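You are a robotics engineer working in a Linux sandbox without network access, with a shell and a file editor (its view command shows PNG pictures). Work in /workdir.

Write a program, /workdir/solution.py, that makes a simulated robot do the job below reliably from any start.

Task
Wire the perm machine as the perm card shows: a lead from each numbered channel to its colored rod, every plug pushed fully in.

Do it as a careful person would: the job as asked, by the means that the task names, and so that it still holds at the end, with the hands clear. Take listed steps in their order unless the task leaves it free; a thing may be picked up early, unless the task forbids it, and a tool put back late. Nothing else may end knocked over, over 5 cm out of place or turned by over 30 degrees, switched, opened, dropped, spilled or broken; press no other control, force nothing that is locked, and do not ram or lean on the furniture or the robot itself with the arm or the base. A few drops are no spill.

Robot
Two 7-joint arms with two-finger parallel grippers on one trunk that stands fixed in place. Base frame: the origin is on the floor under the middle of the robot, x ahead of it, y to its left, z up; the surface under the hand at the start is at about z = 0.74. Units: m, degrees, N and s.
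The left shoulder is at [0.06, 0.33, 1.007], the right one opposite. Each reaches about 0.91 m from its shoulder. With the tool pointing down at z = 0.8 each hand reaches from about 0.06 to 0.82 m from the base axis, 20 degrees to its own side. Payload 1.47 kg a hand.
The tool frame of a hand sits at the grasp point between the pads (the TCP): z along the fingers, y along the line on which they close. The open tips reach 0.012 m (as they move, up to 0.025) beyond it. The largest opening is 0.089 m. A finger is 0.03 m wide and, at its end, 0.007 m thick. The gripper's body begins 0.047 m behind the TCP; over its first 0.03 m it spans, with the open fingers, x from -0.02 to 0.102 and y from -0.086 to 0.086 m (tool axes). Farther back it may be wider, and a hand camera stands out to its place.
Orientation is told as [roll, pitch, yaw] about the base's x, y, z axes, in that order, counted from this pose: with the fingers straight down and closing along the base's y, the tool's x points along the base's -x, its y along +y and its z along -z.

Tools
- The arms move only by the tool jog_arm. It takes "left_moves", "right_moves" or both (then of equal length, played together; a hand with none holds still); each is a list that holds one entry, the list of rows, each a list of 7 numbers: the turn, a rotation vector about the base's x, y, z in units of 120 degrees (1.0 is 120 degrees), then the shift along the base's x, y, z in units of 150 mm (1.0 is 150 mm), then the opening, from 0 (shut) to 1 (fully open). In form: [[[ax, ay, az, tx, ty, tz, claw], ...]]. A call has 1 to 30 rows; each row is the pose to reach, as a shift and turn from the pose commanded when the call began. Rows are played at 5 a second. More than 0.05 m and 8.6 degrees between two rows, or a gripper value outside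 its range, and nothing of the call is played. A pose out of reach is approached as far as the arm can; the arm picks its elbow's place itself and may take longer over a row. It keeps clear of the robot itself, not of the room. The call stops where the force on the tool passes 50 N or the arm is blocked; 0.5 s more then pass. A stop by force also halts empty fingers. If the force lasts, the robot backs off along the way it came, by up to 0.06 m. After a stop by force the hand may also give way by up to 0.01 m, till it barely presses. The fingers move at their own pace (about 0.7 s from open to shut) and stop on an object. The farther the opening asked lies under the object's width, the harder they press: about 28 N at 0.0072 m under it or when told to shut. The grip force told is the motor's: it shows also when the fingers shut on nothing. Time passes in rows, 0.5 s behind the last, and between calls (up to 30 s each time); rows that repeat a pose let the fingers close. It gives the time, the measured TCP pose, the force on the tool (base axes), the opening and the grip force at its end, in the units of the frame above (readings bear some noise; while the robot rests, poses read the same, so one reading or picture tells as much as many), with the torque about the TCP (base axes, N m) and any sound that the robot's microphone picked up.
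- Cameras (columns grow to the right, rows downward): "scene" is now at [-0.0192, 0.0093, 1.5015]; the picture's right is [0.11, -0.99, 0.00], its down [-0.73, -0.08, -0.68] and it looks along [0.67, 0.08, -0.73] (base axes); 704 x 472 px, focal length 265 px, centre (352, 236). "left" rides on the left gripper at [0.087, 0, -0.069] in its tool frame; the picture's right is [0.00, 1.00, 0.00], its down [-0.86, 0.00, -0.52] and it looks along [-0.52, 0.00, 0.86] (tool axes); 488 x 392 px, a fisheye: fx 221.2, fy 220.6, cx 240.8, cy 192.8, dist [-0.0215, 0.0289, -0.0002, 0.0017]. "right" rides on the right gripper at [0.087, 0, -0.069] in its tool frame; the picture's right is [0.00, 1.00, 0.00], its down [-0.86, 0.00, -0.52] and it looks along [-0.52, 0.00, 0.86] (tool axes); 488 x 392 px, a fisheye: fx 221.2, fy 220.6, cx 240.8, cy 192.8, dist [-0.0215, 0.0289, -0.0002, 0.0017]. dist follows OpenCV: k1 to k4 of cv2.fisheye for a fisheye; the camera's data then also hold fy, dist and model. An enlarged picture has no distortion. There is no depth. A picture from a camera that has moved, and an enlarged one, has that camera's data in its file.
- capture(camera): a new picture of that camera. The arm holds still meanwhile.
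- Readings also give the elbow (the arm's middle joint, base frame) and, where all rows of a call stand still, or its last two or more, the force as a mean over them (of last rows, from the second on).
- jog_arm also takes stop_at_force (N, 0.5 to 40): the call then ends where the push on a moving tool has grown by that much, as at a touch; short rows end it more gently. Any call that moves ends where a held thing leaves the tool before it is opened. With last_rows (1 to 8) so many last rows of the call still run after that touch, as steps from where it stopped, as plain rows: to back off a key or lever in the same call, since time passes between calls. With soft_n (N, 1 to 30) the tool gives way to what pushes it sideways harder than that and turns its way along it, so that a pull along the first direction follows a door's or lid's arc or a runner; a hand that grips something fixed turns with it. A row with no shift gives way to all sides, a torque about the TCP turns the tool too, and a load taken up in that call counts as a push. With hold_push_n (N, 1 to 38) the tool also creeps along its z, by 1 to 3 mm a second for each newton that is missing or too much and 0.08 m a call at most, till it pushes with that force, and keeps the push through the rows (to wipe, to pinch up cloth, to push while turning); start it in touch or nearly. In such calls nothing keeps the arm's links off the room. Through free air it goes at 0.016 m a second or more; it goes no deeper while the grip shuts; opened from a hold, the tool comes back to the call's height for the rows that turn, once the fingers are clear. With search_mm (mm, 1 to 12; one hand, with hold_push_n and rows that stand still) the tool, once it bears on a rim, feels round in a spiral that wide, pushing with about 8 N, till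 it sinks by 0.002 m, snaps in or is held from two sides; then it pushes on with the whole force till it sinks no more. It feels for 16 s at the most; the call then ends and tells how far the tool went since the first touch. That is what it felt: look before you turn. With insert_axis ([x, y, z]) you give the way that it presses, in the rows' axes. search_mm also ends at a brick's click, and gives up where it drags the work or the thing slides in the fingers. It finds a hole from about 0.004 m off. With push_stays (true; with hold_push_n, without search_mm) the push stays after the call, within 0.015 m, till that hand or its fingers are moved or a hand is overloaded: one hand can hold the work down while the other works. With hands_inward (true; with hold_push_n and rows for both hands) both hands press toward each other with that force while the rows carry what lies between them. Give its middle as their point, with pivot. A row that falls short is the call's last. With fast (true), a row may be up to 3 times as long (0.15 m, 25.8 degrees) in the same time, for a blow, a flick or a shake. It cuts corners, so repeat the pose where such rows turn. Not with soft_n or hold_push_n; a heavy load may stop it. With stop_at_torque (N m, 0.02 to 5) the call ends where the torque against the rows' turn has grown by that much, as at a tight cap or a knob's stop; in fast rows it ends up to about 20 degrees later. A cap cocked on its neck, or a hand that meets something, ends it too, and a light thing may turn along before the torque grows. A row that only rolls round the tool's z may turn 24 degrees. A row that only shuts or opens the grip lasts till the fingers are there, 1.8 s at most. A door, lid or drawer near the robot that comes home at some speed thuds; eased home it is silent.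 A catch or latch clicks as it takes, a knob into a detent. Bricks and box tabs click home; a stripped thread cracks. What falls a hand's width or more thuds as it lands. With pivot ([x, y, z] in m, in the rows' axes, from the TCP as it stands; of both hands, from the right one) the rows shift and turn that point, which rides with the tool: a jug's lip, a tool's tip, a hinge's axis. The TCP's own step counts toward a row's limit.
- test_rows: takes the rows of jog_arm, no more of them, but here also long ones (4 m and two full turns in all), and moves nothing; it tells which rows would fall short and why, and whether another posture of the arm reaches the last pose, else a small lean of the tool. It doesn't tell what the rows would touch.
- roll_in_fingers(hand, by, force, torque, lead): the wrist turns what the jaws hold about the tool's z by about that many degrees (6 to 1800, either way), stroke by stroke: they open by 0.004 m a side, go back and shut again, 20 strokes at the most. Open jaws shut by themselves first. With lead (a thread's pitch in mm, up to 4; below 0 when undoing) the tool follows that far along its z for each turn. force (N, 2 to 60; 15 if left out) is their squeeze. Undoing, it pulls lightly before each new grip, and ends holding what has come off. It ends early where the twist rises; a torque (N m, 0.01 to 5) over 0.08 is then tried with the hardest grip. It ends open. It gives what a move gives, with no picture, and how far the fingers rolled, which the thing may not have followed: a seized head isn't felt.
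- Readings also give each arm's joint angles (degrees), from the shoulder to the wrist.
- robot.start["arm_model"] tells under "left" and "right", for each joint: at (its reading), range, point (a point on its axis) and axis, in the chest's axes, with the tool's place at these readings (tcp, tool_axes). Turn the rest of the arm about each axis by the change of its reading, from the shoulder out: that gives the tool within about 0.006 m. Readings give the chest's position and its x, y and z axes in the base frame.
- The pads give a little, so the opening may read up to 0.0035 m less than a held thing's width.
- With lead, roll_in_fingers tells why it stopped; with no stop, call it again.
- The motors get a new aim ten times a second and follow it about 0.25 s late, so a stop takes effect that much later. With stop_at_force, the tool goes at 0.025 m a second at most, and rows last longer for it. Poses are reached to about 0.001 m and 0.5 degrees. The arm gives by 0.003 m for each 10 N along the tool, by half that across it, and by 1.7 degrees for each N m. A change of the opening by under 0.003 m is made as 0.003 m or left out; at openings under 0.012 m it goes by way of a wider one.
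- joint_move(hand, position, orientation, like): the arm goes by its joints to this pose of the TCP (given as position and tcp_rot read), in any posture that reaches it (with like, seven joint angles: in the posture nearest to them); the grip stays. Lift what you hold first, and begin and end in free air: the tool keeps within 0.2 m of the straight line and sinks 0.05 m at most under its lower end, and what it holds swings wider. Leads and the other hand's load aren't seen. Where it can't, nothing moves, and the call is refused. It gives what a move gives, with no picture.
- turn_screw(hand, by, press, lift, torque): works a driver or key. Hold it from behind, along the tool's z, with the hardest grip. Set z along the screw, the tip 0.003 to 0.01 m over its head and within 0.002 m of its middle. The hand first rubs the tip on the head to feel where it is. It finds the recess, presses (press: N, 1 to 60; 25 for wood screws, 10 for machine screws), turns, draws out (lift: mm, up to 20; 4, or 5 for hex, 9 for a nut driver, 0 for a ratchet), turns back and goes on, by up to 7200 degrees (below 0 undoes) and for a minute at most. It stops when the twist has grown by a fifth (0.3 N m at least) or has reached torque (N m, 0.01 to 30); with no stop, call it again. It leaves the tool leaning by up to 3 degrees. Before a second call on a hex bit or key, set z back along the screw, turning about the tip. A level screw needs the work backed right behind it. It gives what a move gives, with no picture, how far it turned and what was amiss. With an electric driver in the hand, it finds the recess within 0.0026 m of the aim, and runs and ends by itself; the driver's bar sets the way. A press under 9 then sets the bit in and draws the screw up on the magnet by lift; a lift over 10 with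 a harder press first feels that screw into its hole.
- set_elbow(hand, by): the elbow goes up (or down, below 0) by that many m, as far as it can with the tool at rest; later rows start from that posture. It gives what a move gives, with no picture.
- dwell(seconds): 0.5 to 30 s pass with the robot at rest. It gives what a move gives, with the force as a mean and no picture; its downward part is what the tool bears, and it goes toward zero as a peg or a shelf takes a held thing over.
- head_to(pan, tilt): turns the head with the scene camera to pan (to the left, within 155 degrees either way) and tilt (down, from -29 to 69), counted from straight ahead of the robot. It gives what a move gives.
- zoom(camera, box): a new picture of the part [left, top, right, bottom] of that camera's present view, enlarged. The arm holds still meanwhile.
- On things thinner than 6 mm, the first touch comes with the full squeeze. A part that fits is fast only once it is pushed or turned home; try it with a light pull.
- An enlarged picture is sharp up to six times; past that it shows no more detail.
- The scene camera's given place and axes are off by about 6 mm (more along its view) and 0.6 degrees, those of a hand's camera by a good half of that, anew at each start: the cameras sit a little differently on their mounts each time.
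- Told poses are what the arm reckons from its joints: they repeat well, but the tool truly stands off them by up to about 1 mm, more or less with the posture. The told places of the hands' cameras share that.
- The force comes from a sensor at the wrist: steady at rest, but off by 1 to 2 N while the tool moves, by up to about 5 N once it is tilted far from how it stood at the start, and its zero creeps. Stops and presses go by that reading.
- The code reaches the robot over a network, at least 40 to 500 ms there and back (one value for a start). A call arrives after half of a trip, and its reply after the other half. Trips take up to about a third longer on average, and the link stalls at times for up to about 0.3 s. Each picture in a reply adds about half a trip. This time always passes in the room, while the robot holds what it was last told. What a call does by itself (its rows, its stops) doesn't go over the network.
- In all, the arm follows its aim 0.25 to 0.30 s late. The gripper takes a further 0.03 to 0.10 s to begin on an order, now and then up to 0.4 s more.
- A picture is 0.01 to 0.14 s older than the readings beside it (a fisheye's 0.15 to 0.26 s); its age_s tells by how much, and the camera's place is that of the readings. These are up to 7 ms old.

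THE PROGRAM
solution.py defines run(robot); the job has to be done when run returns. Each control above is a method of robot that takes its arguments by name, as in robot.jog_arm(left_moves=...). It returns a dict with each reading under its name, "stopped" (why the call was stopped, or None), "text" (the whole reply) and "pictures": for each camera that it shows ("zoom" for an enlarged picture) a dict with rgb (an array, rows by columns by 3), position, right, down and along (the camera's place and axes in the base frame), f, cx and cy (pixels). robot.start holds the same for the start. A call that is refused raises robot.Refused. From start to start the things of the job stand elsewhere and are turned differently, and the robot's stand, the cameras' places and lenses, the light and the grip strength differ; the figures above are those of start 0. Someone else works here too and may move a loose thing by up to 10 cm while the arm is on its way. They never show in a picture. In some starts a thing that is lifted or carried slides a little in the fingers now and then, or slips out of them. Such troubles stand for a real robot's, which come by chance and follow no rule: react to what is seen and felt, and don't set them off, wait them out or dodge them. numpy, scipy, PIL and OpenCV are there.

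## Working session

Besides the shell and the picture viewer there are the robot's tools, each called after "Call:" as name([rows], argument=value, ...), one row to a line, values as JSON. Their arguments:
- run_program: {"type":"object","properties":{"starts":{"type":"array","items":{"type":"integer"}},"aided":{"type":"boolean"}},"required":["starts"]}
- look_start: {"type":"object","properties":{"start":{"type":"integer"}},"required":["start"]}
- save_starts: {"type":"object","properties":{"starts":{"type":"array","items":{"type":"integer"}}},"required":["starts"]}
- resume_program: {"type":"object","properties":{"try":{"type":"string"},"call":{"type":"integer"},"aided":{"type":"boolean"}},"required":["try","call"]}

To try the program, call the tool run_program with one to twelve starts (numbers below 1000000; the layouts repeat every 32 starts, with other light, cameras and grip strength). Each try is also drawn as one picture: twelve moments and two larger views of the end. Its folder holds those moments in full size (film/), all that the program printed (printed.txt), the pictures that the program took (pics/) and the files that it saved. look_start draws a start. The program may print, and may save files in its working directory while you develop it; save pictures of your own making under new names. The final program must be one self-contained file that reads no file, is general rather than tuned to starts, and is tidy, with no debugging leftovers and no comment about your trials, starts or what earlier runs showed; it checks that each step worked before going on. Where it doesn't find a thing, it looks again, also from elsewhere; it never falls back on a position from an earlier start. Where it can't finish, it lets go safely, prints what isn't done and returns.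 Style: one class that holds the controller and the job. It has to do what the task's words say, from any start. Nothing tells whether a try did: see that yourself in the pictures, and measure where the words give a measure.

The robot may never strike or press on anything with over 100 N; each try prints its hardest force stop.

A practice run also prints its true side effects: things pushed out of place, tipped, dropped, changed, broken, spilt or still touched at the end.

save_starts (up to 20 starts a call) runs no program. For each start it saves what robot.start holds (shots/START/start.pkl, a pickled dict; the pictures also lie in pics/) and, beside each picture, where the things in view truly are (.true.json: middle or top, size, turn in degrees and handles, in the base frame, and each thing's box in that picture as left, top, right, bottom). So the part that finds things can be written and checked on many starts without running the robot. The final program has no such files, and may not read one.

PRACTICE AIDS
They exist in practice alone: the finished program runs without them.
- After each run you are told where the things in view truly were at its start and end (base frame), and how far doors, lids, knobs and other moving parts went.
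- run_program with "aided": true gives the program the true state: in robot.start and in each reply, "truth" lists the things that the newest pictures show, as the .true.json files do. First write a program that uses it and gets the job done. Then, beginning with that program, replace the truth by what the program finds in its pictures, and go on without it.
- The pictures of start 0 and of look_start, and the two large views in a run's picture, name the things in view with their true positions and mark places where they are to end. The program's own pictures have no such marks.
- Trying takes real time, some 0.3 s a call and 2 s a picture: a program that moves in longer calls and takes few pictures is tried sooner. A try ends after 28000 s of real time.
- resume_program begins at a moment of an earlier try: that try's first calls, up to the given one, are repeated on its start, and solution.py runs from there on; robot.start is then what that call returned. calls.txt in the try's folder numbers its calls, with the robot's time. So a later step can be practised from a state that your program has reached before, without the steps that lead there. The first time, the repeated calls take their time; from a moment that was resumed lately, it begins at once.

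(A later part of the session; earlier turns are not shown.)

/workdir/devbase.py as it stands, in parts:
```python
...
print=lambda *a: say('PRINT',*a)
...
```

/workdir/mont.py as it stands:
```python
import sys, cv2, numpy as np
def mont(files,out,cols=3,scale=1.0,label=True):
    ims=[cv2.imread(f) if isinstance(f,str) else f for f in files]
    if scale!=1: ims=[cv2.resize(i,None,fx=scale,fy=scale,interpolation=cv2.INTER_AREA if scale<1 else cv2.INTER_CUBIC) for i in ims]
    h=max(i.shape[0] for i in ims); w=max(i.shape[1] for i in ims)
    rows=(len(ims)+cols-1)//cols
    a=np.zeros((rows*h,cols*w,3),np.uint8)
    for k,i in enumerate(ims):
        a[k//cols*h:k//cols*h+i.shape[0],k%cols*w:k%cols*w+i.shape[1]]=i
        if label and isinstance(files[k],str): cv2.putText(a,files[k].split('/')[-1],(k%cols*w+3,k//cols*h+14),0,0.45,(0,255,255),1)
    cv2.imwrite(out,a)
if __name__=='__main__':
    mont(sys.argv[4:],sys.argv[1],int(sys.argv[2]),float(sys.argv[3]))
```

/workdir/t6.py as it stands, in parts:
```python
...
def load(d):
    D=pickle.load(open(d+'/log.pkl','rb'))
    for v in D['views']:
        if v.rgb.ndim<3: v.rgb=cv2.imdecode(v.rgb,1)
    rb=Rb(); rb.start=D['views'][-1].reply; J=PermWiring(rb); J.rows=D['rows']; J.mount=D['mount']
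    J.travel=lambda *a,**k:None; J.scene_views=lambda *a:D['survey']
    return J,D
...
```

```bash
cd /workdir && cat src/70_job.py src/90_tail.py; cat build.sh devbase.py short.sh t11.py t12.py
```

```text
    # ------------------------------------------------------------------ the job

    def open_leads(self):
        """The jacks, by hand, of each lead of the card that is not yet plugged in at both ends.

        Inner ones come first, so that wired cords cover as little of the table as can be.
        """
        leads = [{"left": k, "right": rod} for k, rod in enumerate(self.rod_of)]
        return sorted((jacks for jacks in leads if any(k not in self.seated[hand] for hand, k in jacks.items())),
                      key=lambda jacks: max(JACKS - 0.5 - jacks["left"], jacks["right"]))

    def unfinished(self):
        """For a lead that is plugged in at one end only: the hand for its loose end, and its jacks."""
        return next(((hand, jacks) for jacks in self.open_leads() for hand in HANDS
                     if jacks[OTHER[hand]] in self.seated[OTHER[hand]]), None)

    def anchor(self, hand):
        """Where the cord leaves the seated plug of a lead that this hand has to finish, or None."""
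        loose, jacks = self.unfinished() or (None, None)
        if loose != hand:
            return None
        row = self.rows[OTHER[hand]]
        return row.jacks[jacks[OTHER[hand]]] - self.way(row.heading) * (SHOULDER + TAIL)

    def take_squarely(self, hand, plug):
        """Take a plug; one that lies awkwardly is first moved to a free spot."""
        for _ in range(2):
            if self.take(hand, plug):
                return
            plug = self.lay_down(hand)
        self.troubles.append(plug.place)
        raise self.Setback("a plug could not be taken squarely")

    def drag(self, hand, plug):
        """Lift one plug high over the front of the table, which draws out a hidden or hemmed-in far end."""
        self.take(hand, plug)
        foot = self.bench(0.32, (0.12, 0.3)[self.idle % 2] * OUTWARD[hand])
        foot[0] = max(foot[0], 0.3)
        self.travel({hand: (foot + UP * 0.12, self.tool(self.across(hand)))}, step=0.02)
        self.move({hand: self.shifted(hand, UP * 0.36)}, step=0.02, stop_at_force=5.0)
        if not self.held[hand]:
            raise self.Setback("a plug slipped out of the fingers")
        self.lay_down(hand, self.bench(0.2, 0.46 * OUTWARD[hand]))

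    def finish(self, leads):
        """Plug in the loose end of a lead whose other end is seated."""
        hand, jacks = self.unfinished()
        anchor = self.anchor(hand)

        def doubt(plug):
            paired = any(lead.doubt < 100 and any(plug is end for end in lead.plugs.values()) for lead in leads)
            tried = any(np.linalg.norm(np.subtract(pair, [anchor, plug.place]), axis=1).max() < 0.03
                        for pair in self.strangers)
            too_far = np.linalg.norm(plug.place - anchor) > self.cord_length + TAIL + 0.02
            return np.linalg.norm(plug.place - self.last_held[hand]) + 0.2 * paired + tried + 2 * too_far

        if not self.table.plugs:
            raise self.Setback("the loose end of a lead was not found")
        self.take_squarely(hand, min(self.table.plugs, key=doubt))
        if not self.tug([hand], anchor):
            self.strangers.append((anchor, self.lay_down(hand).place))
            return
        self.travel({hand: self.before(hand, jacks[hand], 0.06, 0.015)}, step=0.025)
        self.plug_in(hand, jacks[hand])

    def wire(self, lead, jacks):
        """Take both ends of a lead, prove that they belong together, and plug them in."""
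        if not self.take("left", lead.plugs["left"]):
            self.lay_down("left")
            return
        self.make_way("left", lead.plugs["right"].place, 0.32)
        self.take_squarely("right", lead.plugs["right"])
        if not self.tug(HANDS):
            self.strangers.append([self.lay_down(hand).place for hand in HANDS])
            return
        goals = {hand: self.before(hand, jacks[hand], 0.06, 0.015) for hand in HANDS}
        crowding = max(0.24 - np.linalg.norm(goals["left"][0] - goals["right"][0]), 0)
        goals["right"] = (goals["right"][0] + self.way(self.across("right")) * crowding, goals["right"][1])
        self.travel(goals, step=0.025)
        self.check_grip("right")
        self.plug_in("left", jacks["left"])
        self.make_way("left", self.rows["right"].jacks[jacks["right"]], 0.22)
        self.plug_in("right", jacks["right"])

    def make_way(self, hand, place, distance):
        """Move a hand outward till it is at least a distance to the side of a place."""
        outward = self.way(self.across(hand))
        lack = distance - (self.aim[hand][0] - place) @ outward
        if lack > 0:
            self.travel({hand: self.shifted(hand, outward * lack + UP * 0.03)}, step=0.02)

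    def urgency(self, lead):
        """A lead is wired early if it lies near the machine, and above all where wired cords will hang."""
        places = np.array([plug.place for plug in lead.plugs.values()])
        return 2 * max(*self.burial(places), 0) - self.on_bench(places)[0].min() - 0.0002 * lead.doubt

    def free_up(self, lead):
        """Draw a lead out by its other end if one plug cannot be taken; tells whether that was needed."""
        for hand, plug in lead.plugs.items():
            if self.failures_at(plug) % 3 == 2 or not self.plan_grasp(self.table, plug, 0):
                self.troubles.append(plug.place)
                self.drag(OTHER[hand], lead.plugs[OTHER[hand]])
                return True
        return False

    def advance(self):
        """Look at the table and take the job one step further."""
        leads = sorted(self.survey(), key=self.urgency, reverse=True)
        if self.unfinished():
            return self.finish(leads)
        odd = [plug for plug in self.table.plugs if not any(plug is end for lead in leads for end in lead.plugs.values())]
        if odd and (not leads or self.idle < 2):
            plug = min(odd, key=self.failures_at)
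            return self.drag(HANDS[int(self.on_bench(plug.place)[1] < 0)], plug)
        if not leads:
            raise self.Setback("no loose lead was found")
        if self.idle > 7:
            leads = leads[self.idle % len(leads):]
        jacks = self.open_leads()[0]
        served = {hand: self.seated[hand] | {k} for hand, k in jacks.items()}
        for lead, hand in product(leads[1:] if self.idle < 5 else [], HANDS):
            if self.burial(lead.plugs[hand].place, served) > 0.01:
                if not self.free_up(lead):
                    self.take(hand, lead.plugs[hand])
                    self.lay_down(hand)
                return None
        return self.free_up(leads[0]) or self.wire(leads[0], jacks)

    def inspect(self):
        """Look at every plug once more, since later work may have pulled at it."""
        for hand in HANDS:
            for k in range(JACKS)[::int(OUTWARD[hand])]:
                self.confirm(hand, k)
            self.park([hand])

    def free_hands(self):
        """Lay down what the hands hold and raise them."""
        for hand in HANDS:
            with suppress(self.Setback, self.robot.Refused):
                if self.held[hand]:
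                    self.lay_down(hand)
            with suppress(self.robot.Refused):
                if self.held[hand] or self.aim[hand][0][2] < TABLE + 0.1:
                    self.let_go(hand)

    def run(self):
        """Work till all is wired and checked, or till many rounds in a row have gained nothing."""
        most, checked = 0, False
        while not checked and self.idle < 14:
            try:
                if not self.rod_of:
                    self.learn_equipment()
                if self.open_leads():
                    self.advance()
                if not self.open_leads():
                    self.inspect()
                    checked = True
            except (self.Setback, self.robot.Refused) as setback:
                print("Setback:", setback)
                self.free_hands()
            count = sum(map(len, self.seated.values()))
            most, self.idle = max(most, count), 0 if count > most else self.idle + 1
        with suppress(self.Setback, self.robot.Refused):
            self.park()
        self.report(checked)

    def report(self, checked):
        if not self.rod_of:
            print("Not done: the machine, the rods and the card could not be made out.")
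        for jacks in self.open_leads():
            print(f"Not done: channel {jacks['left'] + 1} is not wired to rod {jacks['right'] + 1} from the left.")
        for hand, k in sorted(self.proud):
            print(f"Not done: the plug in {'channel' if hand == 'left' else 'rod'} {k + 1} is not fully in.")
        if checked and not self.proud:
            print("All leads are wired as the card shows.")
        elif self.rod_of and not self.open_leads() and not checked:
            print("Not done: the last look at the plugs.")


def run(robot):
    PermWiring(robot).run()
#!/bin/bash
cd /workdir
if [ "$1" = final ]; then cat src/*.py > solution.py; else cat src/*.py devbase.py "$@" > solution.py; fi
cat src/*.py > core.py; python3 -m py_compile solution.py

# ---------------- development only
import pickle, time, traceback, functools, inspect
_f=open('log.txt','w')
np.set_printoptions(precision=4,suppress=True,linewidth=220)
def say(*a):
    print_(*a,file=_f); _f.flush()
import builtins
print_=builtins.print
print=lambda *a: say('PRINT',*a)
def extra(r): return [l for l in r['text'].split('\n') if not l.startswith(('left','right','chest','head','clock'))]
class Spy:
    def __init__(s,robot): s.r=robot; s.start=robot.start; s.Refused=robot.Refused; s.n=0; s.elbow=0; s.j1=0; s.last=robot.start
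    def __getattr__(s,name):
        def call(**kw):
            r=getattr(s.r,name)(**kw)
            if name!='test_rows':
                s.n+=1; s.last=r if 'clock' in r else s.last
            if 'right_elbow' in r: s.elbow=min(s.elbow,r['right_elbow'][1]); s.j1=min(s.j1,r['right_joint angles'][0])
            x=[l for l in extra(r) if not l.startswith(('hardest','stops so far','stopped in','picture','zoom','scene'))]
            if r.get('stopped') and 'as much as was asked' not in r['stopped']: say('   !!STOP',s.n,r['stopped'][:150])
            if x and name=='jog_arm': say('   **',s.n,x)
            return r
        return call
def brief(x):
    if isinstance(x,Record): return '{'+' '.join(f'{k}={brief(v)}' for k,v in vars(x).items() if k in('place','heading','score','square','behind','floor','roll','opening','depth','doubt','plugs'))+'}' if not hasattr(x,'rgb') else 'img'
    if isinstance(x,dict): return '{'+' '.join(brief(v) for v in x.values())+'}'
    if isinstance(x,(list,tuple)): return '['+' '.join(map(brief,x))+']'
    if isinstance(x,np.ndarray): return 'R' if x.ndim>1 else '('+','.join(f'{v:.4f}' for v in x)+')'
    if isinstance(x,(float,np.floating)): return f'{x:.4g}'
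    return str(x)
def instrument(J,D):
    R=J.robot
    def wrap(name,args=True):
        f=getattr(J,name)
        def g(*a,**k):
            n=R.n
            try: r=f(*a,**k)
            except J.Setback as e:
                say(f'{n}-{R.n} t{J.reply["clock"]} {name}',brief(a) if args else '','SETBACK',e,*([(brief(J.pose(h)[0]),J.reply[h+'_tcp_rot'],J.reply[h+'_joint angles']) for h in a[0]] if name=='go' else [])); raise
            if name!='go' and not (name=='plan_grasp' and a[0] is J.table and r): say(f'{n}-{R.n} t{J.reply["clock"]} {name}',brief(a) if args else '','->',brief(r),*(['w',J.width(a[0])] if name in('gauge','take') else []))
            return r
        setattr(J,name,g)
    for n in ('wire','look_at','plan_grasp','touch_down','gauge','take','lay_down','tug','push_in_grip','push_from_behind','standing_out','plug_in','measure_row','finish','drag','search','go'): wrap(n,n not in('plan_grasp','finish','search'))
    z=J.zoom
    def zoom(c,b):
        v=z(c,b); v.n=R.n; v.caller=inspect.stack()[1].function; v.reply={k:x for k,x in J.reply.items() if k not in('pictures','text','arm_model')}; v.seated={h:set(x) for h,x in J.seated.items()}; v.held=dict(J.held); D['views'].append(v); return v
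    J.zoom=zoom
    sv=J.survey
    def survey():
        L=sv(); D['state'][R.n]=pickle.dumps({k:v for k,v in vars(J).items() if not callable(v) and k not in('robot','reply','table')})
        say(f'== {R.n} t{J.reply["clock"]} survey',len(J.table.plugs),brief(J.cord_length),[round(l.doubt) for l in L],[(round(J.urgency(l),2)) for l in L],J.seated); return L
    J.survey=survey
    pl=J.play
    def play(paths,**k):
        r=pl(paths,**k); c=[f.function for f in inspect.stack(0)[1:8]]
        f={h:np.linalg.norm(J.force(h)) for h in paths}
        if 'push' not in c and 'ease' not in c and 'touch_down' not in c and max(f.values())>(2.0 if 'tug' in c else 4.0): say('   force',R.n,[x for x in c if x not in('g','move','go','<genexpr>')][:2],{h:J.force(h).round(1).tolist() for h in paths})
        return r
    J.play=play
    ps=J.push
    def push(h,line,*a,**k):
        out=[]
        try:
            for d,l in ps(h,line,*a,**k):
                o=(J.pose(h)[0]-line[0])*1000; out.append(f'{d*1000:.1f}/{l:.0f}'+('S' if 'snap' in J.reply['text'] else '')); yield d,l
        finally: say('   push',h,' '.join(out),'off',np.round(o[1:],1),'w',J.width(h),J.reply[h+'_joint angles'])
    J.push=push
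def run(robot):
    R=Spy(robot); J=PermWiring(R); D={'views':[],'state':{}}; instrument(J,D)
    try: (body(J) if 'body' in globals() else J.run())
    except Exception: say(traceback.format_exc())
    say('END',J.seated,'elbow',R.elbow,'j1',R.j1,'rows',[J.rows[h].jacks[[0,-1],:2].ravel() for h in J.rows],J.mount,J.jack_error)
    D['rows']=J.rows; D['mount']=J.mount
    for v in D['views']: v.rgb=cv2.imencode('.jpg',v.rgb,[1,97,cv2.IMWRITE_JPEG_SAMPLING_FACTOR,cv2.IMWRITE_JPEG_SAMPLING_FACTOR_444])[1]
    pickle.dump(D,open('log.pkl','wb'))
#!/bin/bash
# short.sh run : the notable lines of a log
grep -v -E 'heard: snap| wire .*None|touch_down|look_at.*img|choose|plug_in .*None|measure_row.*True|PRINT Setback' $1/log.txt | grep -v -E "plan_grasp.*square=True.*floor=0 |take .* -> True|tug .*True|push_in_grip.*home|force [0-9]+ \['tug'|gauge .* -> -?(0.00[01][0-9]*|[0-9.]+e-[0-9]+) w 0.013[67]|standing_out .* -> (-.*|0.000.*|0.001[0-6]?|[0-9.]+e-[0-9]+)$|push (left|right) .*S.* w 0.013[67]|reposture" | sed -E 's/ w (0.[0-9]+) \[-?[0-9.]+(, -?[0-9.]+){6}\]/ w \1/; s/(\}\}) \[.*/\1/; s/\[\([0-9.,-]+\) R\]//; s/,0.7470\)/)/g; s/ score=[0-9.]+//g' | cut -c1-${2:-170}
# survey sheets at given call numbers: t11.py run n...
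import sys
from t6 import *
def sv(J,D,n):
    V=[v for v in D['views'] if v.caller in('scene_views','<listcomp>') and v.n<=n]; V=[v for v in V if v.n>V[-1].n-6]
    J.seated=V[0].seated; J.scene_views=lambda *a:V; J.park=lambda:None; J.search=lambda k:k; J.rod_of=[2,0,4,1,6,3,5]
    return J.survey()
if __name__=='__main__':
    J,D=load(sys.argv[1]); J.cord_length=0.577; ims=[]
    for n in map(int,sys.argv[2:]):
        L=sv(J,D,n); print(n,len(J.table.plugs),[round(l.doubt) for l in L],[round(p.score,2) for p in J.table.plugs])
        ims.append(draw(J,L)[90:470,170:1130])
    mont(ims,'pics/a.png',2 if len(ims)>2 else 1,0.8 if len(ims)>2 else 1.3)
# raw views: t12.py run n...
import sys
from t6 import *
J,D=load(sys.argv[1]); ims=[]
for v in D['views']:
    if str(v.n) in sys.argv[2:]:
        im=cv2.resize(v.rgb[:,:,::-1],(480,int(480*v.rgb.shape[0]/v.rgb.shape[1]))); cv2.putText(im,f'{v.n} {v.caller} {v.camera}',(5,20),0,0.6,(0,255,255),2); ims.append(im)
mont(ims,'pics/b.png',min(3,len(ims)),1)
```

```bash
cd /workdir && sed -i 's/\[(round(J.urgency(l),2)) for l in L\],//' devbase.py && ./short.sh runs/024_start0 150 | sed -E 's/np.float64\(([-0-9.]+)\)/\1/g' | head -150; ls runs/024_start0; cat t6.py
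```

```text
== 41 t38.0 survey 14 0.578 [6, 36, 6, 11, 10, 12, 18] [0.24, 0.23, 0.11, -0.07, -0.21, np
46-47 t57.4 gauge [left] -> 0.0022 w 0.0137
50-50 t63.4 plan_grasp  -> {square=False behind=0.0105 floor=0 roll=10 heading=-102.6 opening=0.018 depth=0.004287}
48-55 t72.8 take [right {place=(0.6778,-0.0803) heading=-102.3}] -> False w 0.0145
55-59 t80.8 lay_down [right] -> {place=(0.6305,-0.0349) heading=-90.06}
   push right -0.9/-0 1.0/2 3.2/6 4.5/9 5.6/11 8.2/11S 9.2/16 9.2/21 off [-0.2 -0.2] w 0.0132
== 115 t139.3 survey 12 0.578 [120, 8, 12, 16, 10, 115] [0.22, 0.11, -0.1, -0.15, -0.21, n
120-121 t157.4 gauge [left] -> 0.0016 w 0.0132
127-128 t170.7 gauge [right] -> 0.0022 w 0.0137
   push left -1.5/1 -0.6/4 1.4/7 1.9/11 4.7/11 6.6/13S 6.7/20 off [ 0.4 -0.1] w 0.0132
== 178 t221.6 survey 10 0.578 [9, 13, 15, 10, 112] [0.11, -0.1, -0.15, -0.21, -0.16] {'lef
190-191 t251.1 gauge [right] -> 0.002 w 0.0137
215-217 t278.7 standing_out [left 2] -> 0.0018
== 242 t298.9 survey 8 0.578 [13, 112, 16, 11] [-0.1, -0.16, -0.15, -0.21] {'left': {2, 3, 5}, 'right'
244-244 t308.4 plan_grasp  -> {square=False behind=0.0105 floor=0.004 roll=0 heading=86 opening=0.021 depth=0.003}
242-248 t316.7 take [left {place=(0.4777,0.3158) heading=82.15}] -> False w 0.0137
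248-252 t325.5 lay_down [left] -> {place=(0.4164,0.2957) heading=89.84}
== 261 t329.3 survey 8 0.578 [9, 16, 9, 8] [-0.13, -0.15, -0.14, -0.21] {'left': {2, 3, 5}, 'right': {
266-267 t345.4 gauge [left] -> 0.0024 w 0.0137
273-274 t356.9 gauge [right] -> 0.0024 w 0.0137
299-301 t387.5 standing_out [left 6] -> 0.0026
   push left -9.6/6 -9.8/9 -9.8/14 -9.7/22 off [0. 0.] w 0.0061
301-309 t397.2 push_from_behind [left 6] -> None
== 336 t421.0 survey 6 0.578 [14, 8, 8] [-0.15, -0.14, -0.24] {'left': {2, 3, 5, 6}, 'right': {1, 3, 4, 5}}
341-342 t436.0 gauge [left] -> 0.0024 w 0.0137
345-345 t441.2 plan_grasp  -> {square=False behind=0.0105 floor=0.004 roll=0 heading=-60.85 opening=0.021 depth=0.003}
343-349 t450.0 take [right {place=(0.5344,-0.1352) heading=-60.52}] -> False w 0.0137
349-353 t458.3 lay_down [right] -> {place=(0.4354,-0.0944) heading=-90.06}
353-355 t459.7 look_at [right {place=(0.4354,-0.0944) heading=-90.06}] SETBACK a plug was not where the head had seen it
353-355 t459.7 take [right {place=(0.4354,-0.0944) heading=-90.06}] SETBACK a plug was not where the head had seen it
336-355 t459.7 wire [{plugs={{place=(0.4841,0.4727) heading=85.03} {place=(0.5344,-0.1352) heading=-60.52}} doubt=7.829} {1 0}] SETBACK a plug was not
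355-359 t468.6 lay_down [left] -> {place=(0.5168,0.4554) heading=89.84}
== 373 t478.8 survey 6 0.578 [13, 10, 8] [-0.15, -0.24, -0.2] {'left': {2, 3, 5, 6}, 'right': {1, 3, 4, 5}}
378-379 t493.4 gauge [left] -> 0.0022 w 0.0137
   push left -1.6/3 0.0/6 1.5/11 2.5/14 5.6/11S 6.8/17 6.9/24 off [-0.2  0.1] w 0.0132
408-410 t531.5 standing_out [left 1] -> 0.0018
412-416 t538.1 go [{}] SETBACK the right hand did not get where it was sent ('(0.6680,0.0625,0.7979)', [-0.1, 0.0, 0.0], [30.3, 76.6, 12.8, 23.2, -12.
410-416 t538.1 plug_in [right 0] SETBACK the right hand did not get where it was sent
373-416 t538.1 wire [{plugs={{place=(0.5089,0.3702) heading=75.01} {place=(0.5404,-0.2445) heading=-83.04}} doubt=13.17} {1 0}] SETBACK the right hand
416-420 t548.1 lay_down [right] -> {place=(0.4005,-0.0343) heading=-90.06}
== 432 t556.5 survey 5 0.578 [12, 8] [-0.24, -0.2] {'left': {1, 2, 3, 5, 6}, 'right': {1, 3, 4, 5}}
434-434 t566.2 plan_grasp  -> {square=False behind=0.0105 floor=0.004 roll=0 heading=-95.01 opening=0.021 depth=0.003}
432-438 t575.7 take [right {place=(0.4010,-0.0363) heading=-93.47}] -> False w 0.0137
438-442 t584.6 lay_down [right] -> {place=(0.5052,-0.1446) heading=-90.06}
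447-448 t592.9 gauge [right] -> 0.0022 w 0.0137
467-471 t624.5 go [{}] SETBACK the right hand did not get where it was sent ('(0.6671,0.0644,0.7991)', [0.1, -0.1, 0.3], [26.9, 78.5, 34.1, 22.0, -33.
465-471 t624.5 plug_in [right 0] SETBACK the right hand did not get where it was sent
432-471 t624.5 finish  SETBACK the right hand did not get where it was sent
471-477 t637.6 lay_down [right] -> {place=(0.5052,-0.1446) heading=-90.06}
== 488 t643.5 survey 5 0.578 [8, 9] [-0.19, -0.23] {'left': {1, 2, 3, 5, 6}, 'right': {1, 3, 4, 5}}
513-517 t691.9 go [{}] SETBACK the right hand did not get where it was sent ('(0.6684,0.0633,0.7986)', [0.1, -0.2, -0.2], [28.8, 77.3, 21.5, 22.6, -21
511-517 t691.9 plug_in [right 0] SETBACK the right hand did not get where it was sent
488-517 t691.9 finish  SETBACK the right hand did not get where it was sent
517-521 t701.8 lay_down [right] -> {place=(0.4005,-0.0343) heading=-90.06}
== 532 t709.5 survey 5 0.578 [12, 7] [-0.27, -0.19] {'left': {1, 2, 3, 5, 6}, 'right': {1, 3, 4, 5}}
534-534 t720.8 plan_grasp  -> {square=False behind=-0.006 floor=0 roll=0 heading=-84.27 opening=0.018 depth=0.007}
532-538 t730.2 take [right {place=(0.4050,-0.0390) heading=-82.16}] -> False w 0.0137
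538-542 t738.4 lay_down [right] -> {place=(0.4054,-0.0943) heading=-90.06}
547-548 t747.7 gauge [right] -> 0.0004 w 0.0132
568-572 t780.8 go [{}] SETBACK the right hand did not get where it was sent ('(0.6670,0.0643,0.7981)', [0.1, -0.1, -0.2], [27.3, 78.9, 33.1, 21.2, -32
566-572 t780.8 plug_in [right 0] SETBACK the right hand did not get where it was sent
532-572 t780.8 finish  SETBACK the right hand did not get where it was sent
572-576 t785.6 go [{}] SETBACK the right hand did not get where it was sent ('(0.6653,0.0628,0.8355)', [0.2, -0.3, -0.2], [27.1, 75.0, 32.0, 22.3, -30
572-576 t785.6 lay_down [right] SETBACK the right hand did not get where it was sent
   ** 577 ['heard: thud']
587-605 t837.5 search  -> [{place=(0.4451,-0.0638) heading=-51.17} {place=(0.6689,0.0593) heading=5.207} {place=(0.4469,0.5139) heading=88.79} {place=
== 605 t837.5 survey 4 0.578 [105, 10] [0.35, -0.27] {'left': {1, 2, 3, 5, 6}, 'right': {1, 3, 4, 5}}
607-607 t843.8 plan_grasp  -> {square=False behind=0.018 floor=0.004 roll=0 heading=2.724 opening=0.021 depth=0.003}
605-613 t854.8 take [right {place=(0.6689,0.0593) heading=5.207}] -> False w 0.0132
613-617 t864.8 lay_down [right] -> {place=(0.4803,-0.1245) heading=-90.06}
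642-643 t900.6 gauge [right] -> -0.0002 w 0.0132
643-647 t905.9 go [{}] SETBACK the right hand did not get where it was sent ('(0.6680,0.0638,0.7981)', [0.2, -0.1, 0.0], [28.8, 77.0, 20.5, 23.3, -20.
641-647 t905.9 plug_in [right 0] SETBACK the right hand did not get where it was sent
605-647 t905.9 finish  SETBACK the right hand did not get where it was sent
647-651 t911.2 go [{}] SETBACK the right hand did not get where it was sent ('(0.6667,0.0617,0.8355)', [0.1, -0.5, 0.0], [30.7, 71.5, 9.2, 26.4, -8.9,
647-651 t911.2 lay_down [right] SETBACK the right hand did not get where it was sent
   ** 652 ['heard: thud']
662-681 t963.3 search  -> [{place=(0.4449,-0.0637) heading=-50.73} {place=(0.6717,0.0716) heading=17.34} {place=(0.4469,0.5139) heading=88.82} {place=
== 681 t963.3 survey 4 0.578 [132, 11] [0.36, -0.27] {'left': {1, 2, 3, 5, 6}, 'right': {1, 3, 4, 5}}
681-685 t972.6 go [{}] SETBACK the right hand did not get where it was sent ('(0.6647,0.0639,0.8364)', [0.1, -0.4, 15.8], [30.0, 74.9, 17.6, 20.5, -17
681-685 t972.6 look_at [right {place=(0.6717,0.0716) heading=17.34}] SETBACK the right hand did not get where it was sent
681-685 t972.6 take [right {place=(0.6717,0.0716) heading=17.34}] SETBACK the right hand did not get where it was sent
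681-685 t972.6 finish  SETBACK the right hand did not get where it was sent
696-714 t1025.0 search  -> [{place=(0.4449,-0.0637) heading=-50.8} {place=(0.6717,0.0717) heading=17.26} {place=(0.4469,0.5139) heading=88.78} {place=
== 714 t1025.0 survey 4 0.578 [131, 10] [0.36, -0.27] {'left': {1, 2, 3, 5, 6}, 'right': {1, 3, 4, 5}}
714-718 t1035.1 go [{}] SETBACK the right hand did not get where it was sent ('(0.6643,0.0620,0.8370)', [0.0, -0.1, 15.3], [29.9, 74.1, 16.6, 21.7, -1
714-718 t1035.1 look_at [right {place=(0.6717,0.0717) heading=17.26}] SETBACK the right hand did not get where it was sent
714-718 t1035.1 take [right {place=(0.6717,0.0717) heading=17.26}] SETBACK the right hand did not get where it was sent
714-718 t1035.1 finish  SETBACK the right hand did not get where it was sent
729-747 t1089.5 search  -> [{place=(0.4451,-0.0638) heading=-50.9} {place=(0.6717,0.0717) heading=17.27} {place=(0.4469,0.5139) heading=88.86} {place=
== 747 t1089.5 survey 4 0.578 [132, 10] [0.36, -0.27] {'left': {1, 2, 3, 5, 6}, 'right': {1, 3, 4, 5}}
747-751 t1099.5 go [{}] SETBACK the right hand did not get where it was sent ('(0.6638,0.0628,0.8362)', [-0.1, -0.1, 15.2], [30.1, 74.8, 17.0, 20.6, -
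747-751 t1099.5 look_at [right {place=(0.6717,0.0717) heading=17.27}] SETBACK the right hand did not get where it was sent
747-751 t1099.5 take [right {place=(0.6717,0.0717) heading=17.27}] SETBACK the right hand did not get where it was sent
747-751 t1099.5 finish  SETBACK the right hand did not get where it was sent
762-780 t1154.7 search  -> [{place=(0.4451,-0.0638) heading=-50.93} {place=(0.6717,0.0717) heading=17.3} {place=(0.4469,0.5139) heading=88.83} {place=
== 780 t1154.7 survey 4 0.578 [132, 12] [0.36, -0.27] {'left': {1, 2, 3, 5, 6}, 'right': {1, 3, 4, 5}}
780-784 t1165.0 go [{}] SETBACK the right hand did not get where it was sent ('(0.6639,0.0624,0.8370)', [0.0, 0.0, 15.1], [29.5, 74.2, 18.8, 21.7, -18
780-784 t1165.0 look_at [right {place=(0.6717,0.0717) heading=17.3}] SETBACK the right hand did not get where it was sent
780-784 t1165.0 take [right {place=(0.6717,0.0717) heading=17.3}] SETBACK the right hand did not get where it was sent
780-784 t1165.0 finish  SETBACK the right hand did not get where it was sent
795-813 t1219.4 search  -> [{place=(0.4449,-0.0637) heading=-50.73} {place=(0.6717,0.0717) heading=17.4} {place=(0.4469,0.5139) heading=88.82} {place=
== 813 t1219.4 survey 4 0.578 [132, 11] [0.36, -0.27] {'left': {1, 2, 3, 5, 6}, 'right': {1, 3, 4, 5}}
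813-817 t1229.4 go [{}] SETBACK the right hand did not get where it was sent ('(0.6641,0.0623,0.8366)', [-0.1, -0.1, 15.1], [29.7, 74.1, 18.1, 21.9, -
813-817 t1229.4 look_at [right {place=(0.6717,0.0717) heading=17.4}] SETBACK the right hand did not get where it was sent
813-817 t1229.4 take [right {place=(0.6717,0.0717) heading=17.4}] SETBACK the right hand did not get where it was sent
813-817 t1229.4 finish  SETBACK the right hand did not get where it was sent
828-846 t1281.0 search  -> [{place=(0.4449,-0.0637) heading=-50.76} {place=(0.6717,0.0716) heading=17.27} {place=(0.4469,0.5139) heading=88.75} {place
== 846 t1281.0 survey 4 0.578 [131, 10] [0.36, -0.27] {'left': {1, 2, 3, 5, 6}, 'right': {1, 3, 4, 5}}
846-850 t1290.8 go [{}] SETBACK the right hand did not get where it was sent ('(0.6642,0.0617,0.8371)', [0.1, 0.0, 15.0], [29.7, 74.0, 17.5, 21.9, -16
846-850 t1290.8 look_at [right {place=(0.6717,0.0716) heading=17.27}] SETBACK the right hand did not get where it was sent
846-850 t1290.8 take [right {place=(0.6717,0.0716) heading=17.27}] SETBACK the right hand did not get where it was sent
846-850 t1290.8 finish  SETBACK the right hand did not get where it was sent
861-879 t1343.5 search  -> [{place=(0.4451,-0.0638) heading=-50.9} {place=(0.6717,0.0717) heading=17.28} {place=(0.4469,0.5139) heading=88.8} {place=(
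== 879 t1343.5 survey 4 0.578 [132, 10] [0.36, -0.27] {'left': {1, 2, 3, 5, 6}, 'right': {1, 3, 4, 5}}
879-883 t1352.7 go [{}] SETBACK the right hand did not get where it was sent ('(0.6638,0.0628,0.8367)', [0.1, -0.1, 15.6], [30.2, 75.6, 18.2, 19.0, -1
879-883 t1352.7 look_at [right {place=(0.6717,0.0717) heading=17.28}] SETBACK the right hand did not get where it was sent
879-883 t1352.7 take [right {place=(0.6717,0.0717) heading=17.28}] SETBACK the right hand did not get where it was sent
879-883 t1352.7 finish  SETBACK the right hand did not get where it was sent
894-913 t1406.2 search  -> [{place=(0.4451,-0.0638) heading=-50.89} {place=(0.6717,0.0717) heading=17.39} {place=(0.4469,0.5139) heading=88.81} {place
== 913 t1406.2 survey 4 0.578 [131, 11] [0.36, -0.27] {'left': {1, 2, 3, 5, 6}, 'right': {1, 3, 4, 5}}
913-917 t1415.3 go [{}] SETBACK the right hand did not get where it was sent ('(0.6639,0.0628,0.8366)', [0.1, 0.0, 15.7], [29.8, 74.0, 17.2, 22.0, -16
913-917 t1415.3 look_at [right {place=(0.6717,0.0717) heading=17.39}] SETBACK the right hand did not get where it was sent
913-917 t1415.3 take [right {place=(0.6717,0.0717) heading=17.39}] SETBACK the right hand did not get where it was sent
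913-917 t1415.3 finish  SETBACK the right hand did not get where it was sent
928-946 t1466.7 search  -> [{place=(0.4449,-0.0637) heading=-50.78} {place=(0.6717,0.0717) heading=17.25} {place=(0.4469,0.5139) heading=88.76} {place
== 946 t1466.7 survey 4 0.578 [132, 11] [0.36, -0.27] {'left': {1, 2, 3, 5, 6}, 'right': {1, 3, 4, 5}}
946-950 t1476.0 go [{}] SETBACK the right hand did not get where it was sent ('(0.6641,0.0627,0.8371)', [0.0, -0.1, 15.4], [30.0, 74.2, 16.8, 21.5, -1
946-950 t1476.0 look_at [right {place=(0.6717,0.0717) heading=17.25}] SETBACK the right hand did not get where it was sent
946-950 t1476.0 take [right {place=(0.6717,0.0717) heading=17.25}] SETBACK the right hand did not get where it was sent
946-950 t1476.0 finish  SETBACK the right hand did not get where it was sent
961-979 t1523.6 search  -> [{place=(0.4451,-0.0638) heading=-50.84} {place=(0.6717,0.0717) heading=17.41} {place=(0.4469,0.5139) heading=88.87} {place
== 979 t1523.6 survey 4 0.578 [132, 11] [0.36, -0.27] {'left': {1, 2, 3, 5, 6}, 'right': {1, 3, 4, 5}}
979-983 t1534.4 go [{}] SETBACK the right hand did not get where it was sent ('(0.6644,0.0617,0.8365)', [0.0, 0.0, 15.2], [29.9, 73.9, 16.4, 22.0, -15
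979-983 t1534.4 look_at [right {place=(0.6717,0.0717) heading=17.41}] SETBACK the right hand did not get where it was sent
979-983 t1534.4 take [right {place=(0.6717,0.0717) heading=17.41}] SETBACK the right hand did not get where it was sent
979-983 t1534.4 finish  SETBACK the right hand did not get where it was sent
PRINT Not done: channel 2 is not wired to rod 1 from the left.
PRINT Not done: channel 5 is not wired to rod 7 from the left.
PRINT Not done: channel 1 is not wired to rod 3 from the left.
END {'left': {1, 2, 3, 5, 6}, 'right': {1, 3, 4, 5}} elbow -0.3411 j1 -13.6 rows [array([0.7123, 0.4249, 0.7117, 0.1844]), array([ 0.71  ,  0.0649,  0
calls.txt
film
film.png
log.pkl
log.txt
pics
printed.txt
solution.py
import sys,pickle,time
from core import *
from mont import mont
np.set_printoptions(precision=4,suppress=True,linewidth=220)
class Rb: pass
def load(d):
    D=pickle.load(open(d+'/log.pkl','rb'))
    for v in D['views']:
        if v.rgb.ndim<3: v.rgb=cv2.imdecode(v.rgb,1)
    rb=Rb(); rb.start=D['views'][-1].reply; J=PermWiring(rb); J.rows=D['rows']; J.mount=D['mount']
    J.travel=lambda *a,**k:None; J.scene_views=lambda *a:D['survey']
    return J,D
def draw(J,L):
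    S=J.table; im=S.rgb[:,:,::-1].astype(np.uint8).copy(); im[~S.seen]//=2
    for p in S.plugs:
        for q in J.outline(S,p.place,p.heading): cv2.polylines(im,[np.int32(np.round(q+J.pixel(S,p.place)))],True,(0,255,0))
    for k,l in enumerate(L):
        for p in l.plugs.values(): cv2.putText(im,str(k),tuple(J.pixel(S,p.place+J.way(p.heading)*0.045).astype(int)+[-4,4]),0,0.45,(0,255,255))
    return im
if __name__=='__main__':
    ims=[]
    for d in sys.argv[1:]:
        J,D=load(d); t=time.time(); L=J.survey(); print(d,len(J.table.plugs),J.cord_length,[round(l.doubt) for l in L],round(time.time()-t,1),min(p.score for p in J.table.plugs))
        ims.append(draw(J,L)[20:500,150:1150])
    mont(ims,'pics/a.png',2,0.9)
```

```bash
cd /workdir
sed -i 's/| cut -c1/| sed -E "s\/np.float64\\(([-0-9.]+)\\)\/\\1\/g" | grep -v -E "gauge .* -> -?0.002[0-9]* w 0.013[67]" | cut -c1/' short.sh; for r in 1 3; do echo "--- $r"; ./short.sh runs/024_start$r 135; done
python3 - <<'E'
import json,glob,pickle
import numpy as np
for s in range(16):
    fs=glob.glob(f'/workdir/shots/{s}/**/*scene*.true.json',recursive=True)
    if not fs: print(s,'none'); continue
    T=json.load(open(fs[0]))
    if s==0: print(str(T)[:600])
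E
```

```text
--- 1
== 41 t53.8 survey 14 0.578 [5, 6, 11, 10, 7, 6, 8] [0.18, 0.2, 0.07, -0.04, -0.22, -0.17, -0.26] {'left': set(), 'right': set()}
50-50 t80.2 plan_grasp  -> {square=False behind=0.0105 floor=0 roll=10 heading=-81.02 opening=0.021 depth=0.004022}
48-56 t91.9 take [right {place=(0.5827,-0.1034) heading=-79.88}] -> False w 0.014
56-60 t101.8 lay_down [right] -> {place=(0.4306,-0.0352) heading=-90}
94-95 t148.8 gauge [right] -> 0.0002 w 0.0133
== 119 t173.1 survey 12 0.578 [8, 10, 12, 6, 6, 8] [0.18, 0.07, -0.04, -0.22, -0.17, -0.26] {'left': {5}, 'right': {3}}
131-132 t210.4 gauge [right] -> 0.0032 w 0.0137
== 183 t270.3 survey 10 0.578 [11, 9, 7, 8, 8] [0.06, -0.04, -0.22, -0.17, -0.26] {'left': {3, 5}, 'right': {1, 3}}
== 247 t362.4 survey 8 0.578 [18, 7, 8, 8] [0.16, -0.22, -0.17, -0.26] {'left': {2, 3, 5}, 'right': {1, 3, 4}}
247-249 t373.5 look_at [left {place=(0.5334,0.3468) heading=65.71}] SETBACK a plug was not where the head had seen it
247-249 t373.5 take [left {place=(0.5334,0.3468) heading=65.71}] SETBACK a plug was not where the head had seen it
247-249 t373.5 wire [{plugs={{place=(0.5334,0.3468) heading=65.71} {place=(0.4643,-0.2452) heading=-85.7}} doubt=18.42} {6 5}] SETBACK 
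== 260 t381.3 survey 8 0.578 [19, 6, 8, 8] [0.16, -0.22, -0.17, -0.26] {'left': {2, 3, 5}, 'right': {1, 3, 4}}
260-262 t393.4 look_at [left {place=(0.5334,0.3468) heading=65.93}] SETBACK a plug was not where the head had seen it
260-262 t393.4 take [left {place=(0.5334,0.3468) heading=65.93}] SETBACK a plug was not where the head had seen it
260-262 t393.4 wire [{plugs={{place=(0.5334,0.3468) heading=65.93} {place=(0.4643,-0.2452) heading=-85.68}} doubt=18.98} {6 5}] SETBACK
== 273 t402.1 survey 8 0.578 [20, 7, 8, 8] [0.15, -0.22, -0.17, -0.26] {'left': {2, 3, 5}, 'right': {1, 3, 4}}
282-286 t458.6 lay_down [right (0.4105,-0.3352,0.7400)] -> {place=(0.4105,-0.3352) heading=-90}
273-286 t458.6 drag [right {place=(0.4643,-0.2452) heading=-85.68}] -> None
== 295 t462.0 survey 8 0.578 [7, 27, 7, 8] [-0.17, 0.23, -0.22, -0.26] {'left': {2, 3, 5}, 'right': {1, 3, 4}}
297-297 t474.0 plan_grasp  -> {square=False behind=0.0105 floor=0.004 roll=0 heading=38.29 opening=0.021 depth=0.003}
295-301 t483.8 take [left {place=(0.5216,0.2688) heading=39.83}] -> False w 0.0152
301-305 t493.8 lay_down [left] -> {place=(0.4557,0.4348) heading=89.99}
== 314 t497.5 survey 8 0.578 [15, 7, 8, 8] [-0.15, -0.22, -0.17, -0.26] {'left': {2, 3, 5}, 'right': {1, 3, 4}}
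356-362 t577.3 push_in_grip [right ] -> snapped
   push right -8.6/4 -8.8/9 -8.9/14 -8.7/21 off [ 0.1 -0.1] w 0.006
364-372 t590.9 push_from_behind [right 5] -> None
== 384 t599.6 survey 6 0.578 [10, 7, 10] [-0.17, -0.22, -0.26] {'left': {2, 3, 5, 6}, 'right': {1, 3, 4, 5}}
   push left -1.4/0 0.3/2 1.2/5 2.9/9 3.5/13 4.1/15 6.5/16 8.5/17S 8.8/27 off [ 0.1 -0.2] w 0.0133
== 448 t695.4 survey 4 0.578 [6, 10] [-0.22, -0.26] {'left': {1, 2, 3, 5, 6}, 'right': {0, 1, 3, 4, 5}}
== 513 t789.4 survey 2 0.578 [8] [-0.26] {'left': {1, 2, 3, 4, 5, 6}, 'right': {0, 1, 3, 4, 5, 6}}
518-519 t808.1 gauge [left] -> 0.0014 w 0.0133
   push left -1.3/0 0.1/3 1.2/6 2.7/10 3.4/14 3.9/17 7.0/17 8.7/22S 8.7/29 off [-0.2 -0.1] w 0.0133
PRINT All leads are wired as the card shows.
END {'left': {0, 1, 2, 3, 4, 5, 6}, 'right': {0, 1, 2, 3, 4, 5, 6}} elbow -0.3684 j1 -31.1 rows [array([0.6103, 0.4248, 0.6103, 0.1846]
--- 3
== 41 t43.2 survey 14 0.576 [7, 5, 54, 7, 7, 19, 8] [-0.03, 0.02, 0.24, -0.22, -0.08, -0.21, -0.26] {'left': set(), 'right': set()}
41-41 t43.2 plan_grasp  -> None
46-47 t61.9 gauge [right] -> 0.0024 w 0.0133
50-54 t96.8 lay_down [right (0.3593,-0.5342,0.7400)] -> {place=(0.3593,-0.5342) heading=-89.76}
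41-54 t96.8 drag [right {place=(0.5776,-0.4700) heading=-74.02}] -> None
== 63 t100.0 survey 14 0.576 [8, 5, 7, 6, 8, 20, 7] [-0.03, 0.02, -0.22, 0.28, -0.08, -0.21, -0.26] {'left': set(), 'right': set()}
65-65 t111.6 plan_grasp  -> {square=False behind=0.0105 floor=0.004 roll=0 heading=75.49 opening=0.021 depth=0.003}
63-70 t121.8 take [left {place=(0.4869,0.0721) heading=73.49}] -> False w 0.0136
70-74 t131.5 lay_down [left] -> {place=(0.4299,0.2557) heading=89.96}
== 83 t134.5 survey 14 0.576 [9, 5, 7, 7, 6, 19, 8] [-0.03, 0.02, -0.13, -0.22, -0.08, -0.21, -0.26] {'left': set(), 'right': set()}
85-85 t146.5 plan_grasp  -> {square=False behind=0.0105 floor=0.004 roll=-10 heading=91.88 opening=0.021 depth=-3.944e-05}
83-91 t157.5 take [left {place=(0.5070,0.2338) heading=89.08}] -> False w 0.0136
91-95 t165.9 lay_down [left] -> {place=(0.4699,0.2857) heading=89.96}
== 104 t169.1 survey 14 0.576 [14, 6, 6, 7, 7, 19, 7] [-0.03, 0.12, -0.13, -0.22, -0.08, -0.21, -0.26] {'left': set(), 'right': set()}
113-113 t194.3 plan_grasp  -> {square=False behind=0.0105 floor=0 roll=10 heading=-84.28 opening=0.021 depth=0.004022}
111-118 t203.5 take [right {place=(0.5189,-0.3327) heading=-83.69}] -> False w 0.0143
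118-122 t213.9 lay_down [right] -> {place=(0.2395,-0.2341) heading=-89.76}
122-126 t220.5 take [right {place=(0.2395,-0.2341) heading=-89.76}] SETBACK the fingers landed on something
104-126 t220.5 wire [{plugs={{place=(0.4682,0.2847) heading=90.62} {place=(0.5189,-0.3327) heading=-83.69}} doubt=5.963} {5 3}] SETBACK
126-130 t228.8 lay_down [left] -> {place=(0.4349,0.3157) heading=89.96}
== 144 t239.6 survey 14 0.576 [9, 7, 8, 8, 19, 7, 8] [-0.03, -0.13, -0.22, -0.08, -0.21, -0.26, -0.13] {'left': set(), 'right': set()}
149-150 t257.6 gauge [left] -> 0.0012 w 0.0133
153-153 t261.6 plan_grasp  -> {square=False behind=0.0105 floor=0.004 roll=0 heading=-141.2 opening=0.021 depth=0.003}
151-157 t270.4 take [right {place=(0.3197,-0.2472) heading=-139.6}] -> False w 0.0136
157-161 t279.7 lay_down [right] -> {place=(0.3745,-0.2342) heading=-89.76}
166-167 t288.0 gauge [right] -> 0.0016 w 0.0133
   push left -0.4/0 0.6/2 2.3/4 3.6/8 5.0/12 8.2/10S 9.3/13 9.4/20 off [-0.5 -0.1] w 0.0133
194-195 t320.0 gauge [right] -> -0.0002 w 0.0133
== 219 t341.0 survey 12 0.576 [11, 7, 7, 8, 8, 8] [-0.13, -0.08, -0.21, -0.22, -0.26, -0.13] {'left': {5}, 'right': {3}}
221-221 t353.3 plan_grasp  -> {square=False behind=0.0105 floor=0.004 roll=0 heading=89.44 opening=0.021 depth=0.003}
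219-225 t362.5 take [left {place=(0.4160,0.1965) heading=84.18}] -> False w 0.0136
225-229 t370.8 lay_down [left] -> {place=(0.3899,0.2458) heading=89.96}
== 238 t374.1 survey 12 0.576 [10, 11, 8, 8, 8, 8] [-0.13, -0.15, -0.22, -0.21, -0.26, -0.13] {'left': {5}, 'right': {3}}
243-244 t391.7 gauge [left] -> 0.0008 w 0.0133
   push left -1.4/0 0.3/1 1.2/4 2.1/7 3.1/10 4.0/14 4.8/20 8.7/16S 9.2/21 off [ 0.  -0.4] w 0.0133
   push right -1.2/0 0.6/1 1.7/2 3.4/5 4.9/9 7.7/10 off [-0.9 -0.1] w 0.0136
281-287 t445.7 push_in_grip [right ] -> started
   push right -8.5/7 -8.5/11S -7.2/15 -6.9/23 off [-0.3  0.7] w 0.0061
289-297 t457.6 push_from_behind [right 1] -> None
== 309 t466.1 survey 10 0.576 [7, 10, 8, 17, 10] [-0.13, -0.15, -0.21, -0.23, -0.27] {'left': {3, 5}, 'right': {1, 3}}
318-318 t487.3 plan_grasp  -> {square=False behind=0.0105 floor=0.014 roll=0 heading=-103.2 opening=0.021 depth=0.003}
316-320 t491.6 take [right {place=(0.3877,-0.3606) heading=-101.5}] SETBACK the fingers landed on something
309-320 t491.6 wire [{plugs={{place=(0.4292,0.2528) heading=84.81} {place=(0.3877,-0.3606) heading=-101.5}} doubt=7.171} {2 4}] SETBACK
320-324 t499.8 lay_down [left] -> {place=(0.4649,0.2857) heading=89.96}
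== 338 t510.2 survey 10 0.576 [7, 6, 8, 17, 10] [-0.03, -0.16, -0.21, -0.23, -0.27] {'left': {3, 5}, 'right': {1, 3}}
347-347 t530.3 plan_grasp  -> {square=False behind=0.0105 floor=0.004 roll=0 heading=-93.87 opening=0.021 depth=0.003}
345-351 t538.8 take [right {place=(0.3938,-0.3272) heading=-93.15}] -> False w 0.0136
351-355 t548.3 lay_down [right] -> {place=(0.2395,-0.2341) heading=-89.76}
355-357 t549.9 look_at [right {place=(0.2395,-0.2341) heading=-89.76}] SETBACK a plug was not where the head had seen it
355-357 t549.9 take [right {place=(0.2395,-0.2341) heading=-89.76}] SETBACK a plug was not where the head had seen it
338-357 t549.9 wire [{plugs={{place=(0.4647,0.2860) heading=87.14} {place=(0.3938,-0.3272) heading=-93.15}} doubt=6.53} {2 4}] SETBACK 
357-361 t560.7 lay_down [left] -> {place=(0.4299,0.2657) heading=89.96}
== 375 t571.8 survey 10 0.576 [8, 8, 8, 17, 11] [-0.13, -0.16, -0.21, -0.23, -0.27] {'left': {3, 5}, 'right': {1, 3}}
380-381 t590.6 gauge [left] -> 0.0018 w 0.0133
384-384 t595.3 plan_grasp  -> {square=False behind=0.018 floor=0 roll=0 heading=-146.1 opening=0.021 depth=0.007}
382-388 t606.3 take [right {place=(0.2244,-0.2240) heading=-147.1}] -> False w 0.0133
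388-392 t617.8 lay_down [right] -> {place=(0.2395,-0.2641) heading=-89.76}
392-394 t618.8 look_at [right {place=(0.2395,-0.2641) heading=-89.76}] SETBACK a plug was not where the head had seen it
392-394 t618.8 take [right {place=(0.2395,-0.2641) heading=-89.76}] SETBACK a plug was not where the head had seen it
375-394 t618.8 wire [{plugs={{place=(0.4297,0.2654) heading=88.73} {place=(0.2244,-0.2240) heading=-147.1}} doubt=7.909} {2 4}] SETBACK
394-398 t629.1 lay_down [left] -> {place=(0.4649,0.2857) heading=89.96}
== 412 t641.3 survey 10 0.576 [7, 9, 9, 10, 16] [-0.1, -0.16, -0.21, -0.27, -0.23] {'left': {3, 5}, 'right': {1, 3}}
421-421 t664.5 plan_grasp  -> {square=False behind=0.0075 floor=0.004 roll=0 heading=-136.5 opening=0.021 depth=0.003}
419-425 t675.7 take [right {place=(0.2390,-0.2528) heading=-139.2}] -> False w 0.0136
425-429 t684.7 lay_down [right] -> {place=(0.3595,-0.2542) heading=-89.76}
429-431 t685.6 look_at [right {place=(0.3595,-0.2542) heading=-89.76}] SETBACK a plug was not where the head had seen it
429-431 t685.6 take [right {place=(0.3595,-0.2542) heading=-89.76}] SETBACK a plug was not where the head had seen it
412-431 t685.6 wire [{plugs={{place=(0.4647,0.2844) heading=84.37} {place=(0.2390,-0.2528) heading=-139.2}} doubt=7.211} {2 4}] SETBACK
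431-435 t694.9 lay_down [left] -> {place=(0.4299,0.2657) heading=89.96}
== 449 t706.5 survey 10 0.576 [9, 8, 7, 14, 9] [-0.05, -0.16, -0.21, -0.23, -0.27] {'left': {3, 5}, 'right': {1, 3}}
458-458 t728.6 plan_grasp  -> {square=False behind=0.0105 floor=0.004 roll=0 heading=-137 opening=0.021 depth=0.003}
456-462 t737.0 take [right {place=(0.3516,-0.2707) heading=-138.1}] -> False w 0.0136
462-466 t747.7 lay_down [right] -> {place=(0.2395,-0.2641) heading=-89.76}
502-509 t801.5 push_in_grip [right ] -> snapped
   push right -9.0/6 -9.1/10 -8.9/19 -8.9/24 off [-0.2 -0.5] w 0.0054
511-519 t813.3 push_from_behind [right 4] -> None
== 531 t822.4 survey 8 0.576 [8, 7, 14, 9] [-0.16, -0.21, -0.23, -0.27] {'left': {2, 3, 5}, 'right': {1, 3, 4}}
== 596 t906.0 survey 6 0.576 [8, 17, 9] [-0.21, -0.23, -0.27] {'left': {2, 3, 5, 6}, 'right': {1, 3, 4, 5}}
   push left -1.1/0 0.5/1 2.1/4 3.4/6 4.6/11 7.7/11S 9.6/11 9.7/21 off [-0.2  0. ] w 0.0133
== 661 t986.7 survey 4 0.576 [17, 11] [-0.23, -0.27] {'left': {1, 2, 3, 5, 6}, 'right': {0, 1, 3, 4, 5}}
   push left -1.6/-0 0.1/1 1.5/4 2.0/7 3.1/12 4.1/16 5.0/20 8.3/17S 9.0/26 9.1/29 off [ 0.  -0.2] w 0.0133
705-712 t1061.0 push_in_grip [right ] -> snapped
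714-717 t1067.9 push_from_behind [right 6] -> None
== 729 t1076.6 survey 2 0.576 [9] [-0.27] {'left': {1, 2, 3, 4, 5, 6}, 'right': {0, 1, 3, 4, 5, 6}}
PRINT All leads are wired as the card shows.
END {'left': {0, 1, 2, 3, 4, 5, 6}, 'right': {0, 1, 2, 3, 4, 5, 6}} elbow -0.6021 j1 -107.8 rows [array([ 0.5597,  0.2247,  0.5596, -0.
{'time_s': 0.0, 'things': [{'name': 'perm lead', 'centre': [0.515, 0.022, 0.744], 'corners': [[0.585, -0.247, 0.747], [0.486, 0.293, 0.747], [0.486, 0.293, 0.747], [0.585, -0.247, 0.747]], 'top_z': 0.747, 'box': [288, 262, 443, 289]}, {'name': 'perm lead plug', 'centre': [0.491, 0.314, 0.747], 'size': [0.014, 0.014, 0.048], 'yaw': -9.0, 'tilt': 90, 'foot_top_z': [0.74, 0.754], 'box': [276, 270, 288, 276]}, {'name': 'perm lead plug', 'centre': [0.583, -0.268, 0.747], 'size': [0.014, 0.014, 0.048], 'yaw': 158.0, 'tilt': 90, 'foot_top_z': [0.74, 0.754], 'box': [443, 263, 457, 268]}, {'name': 'per
```

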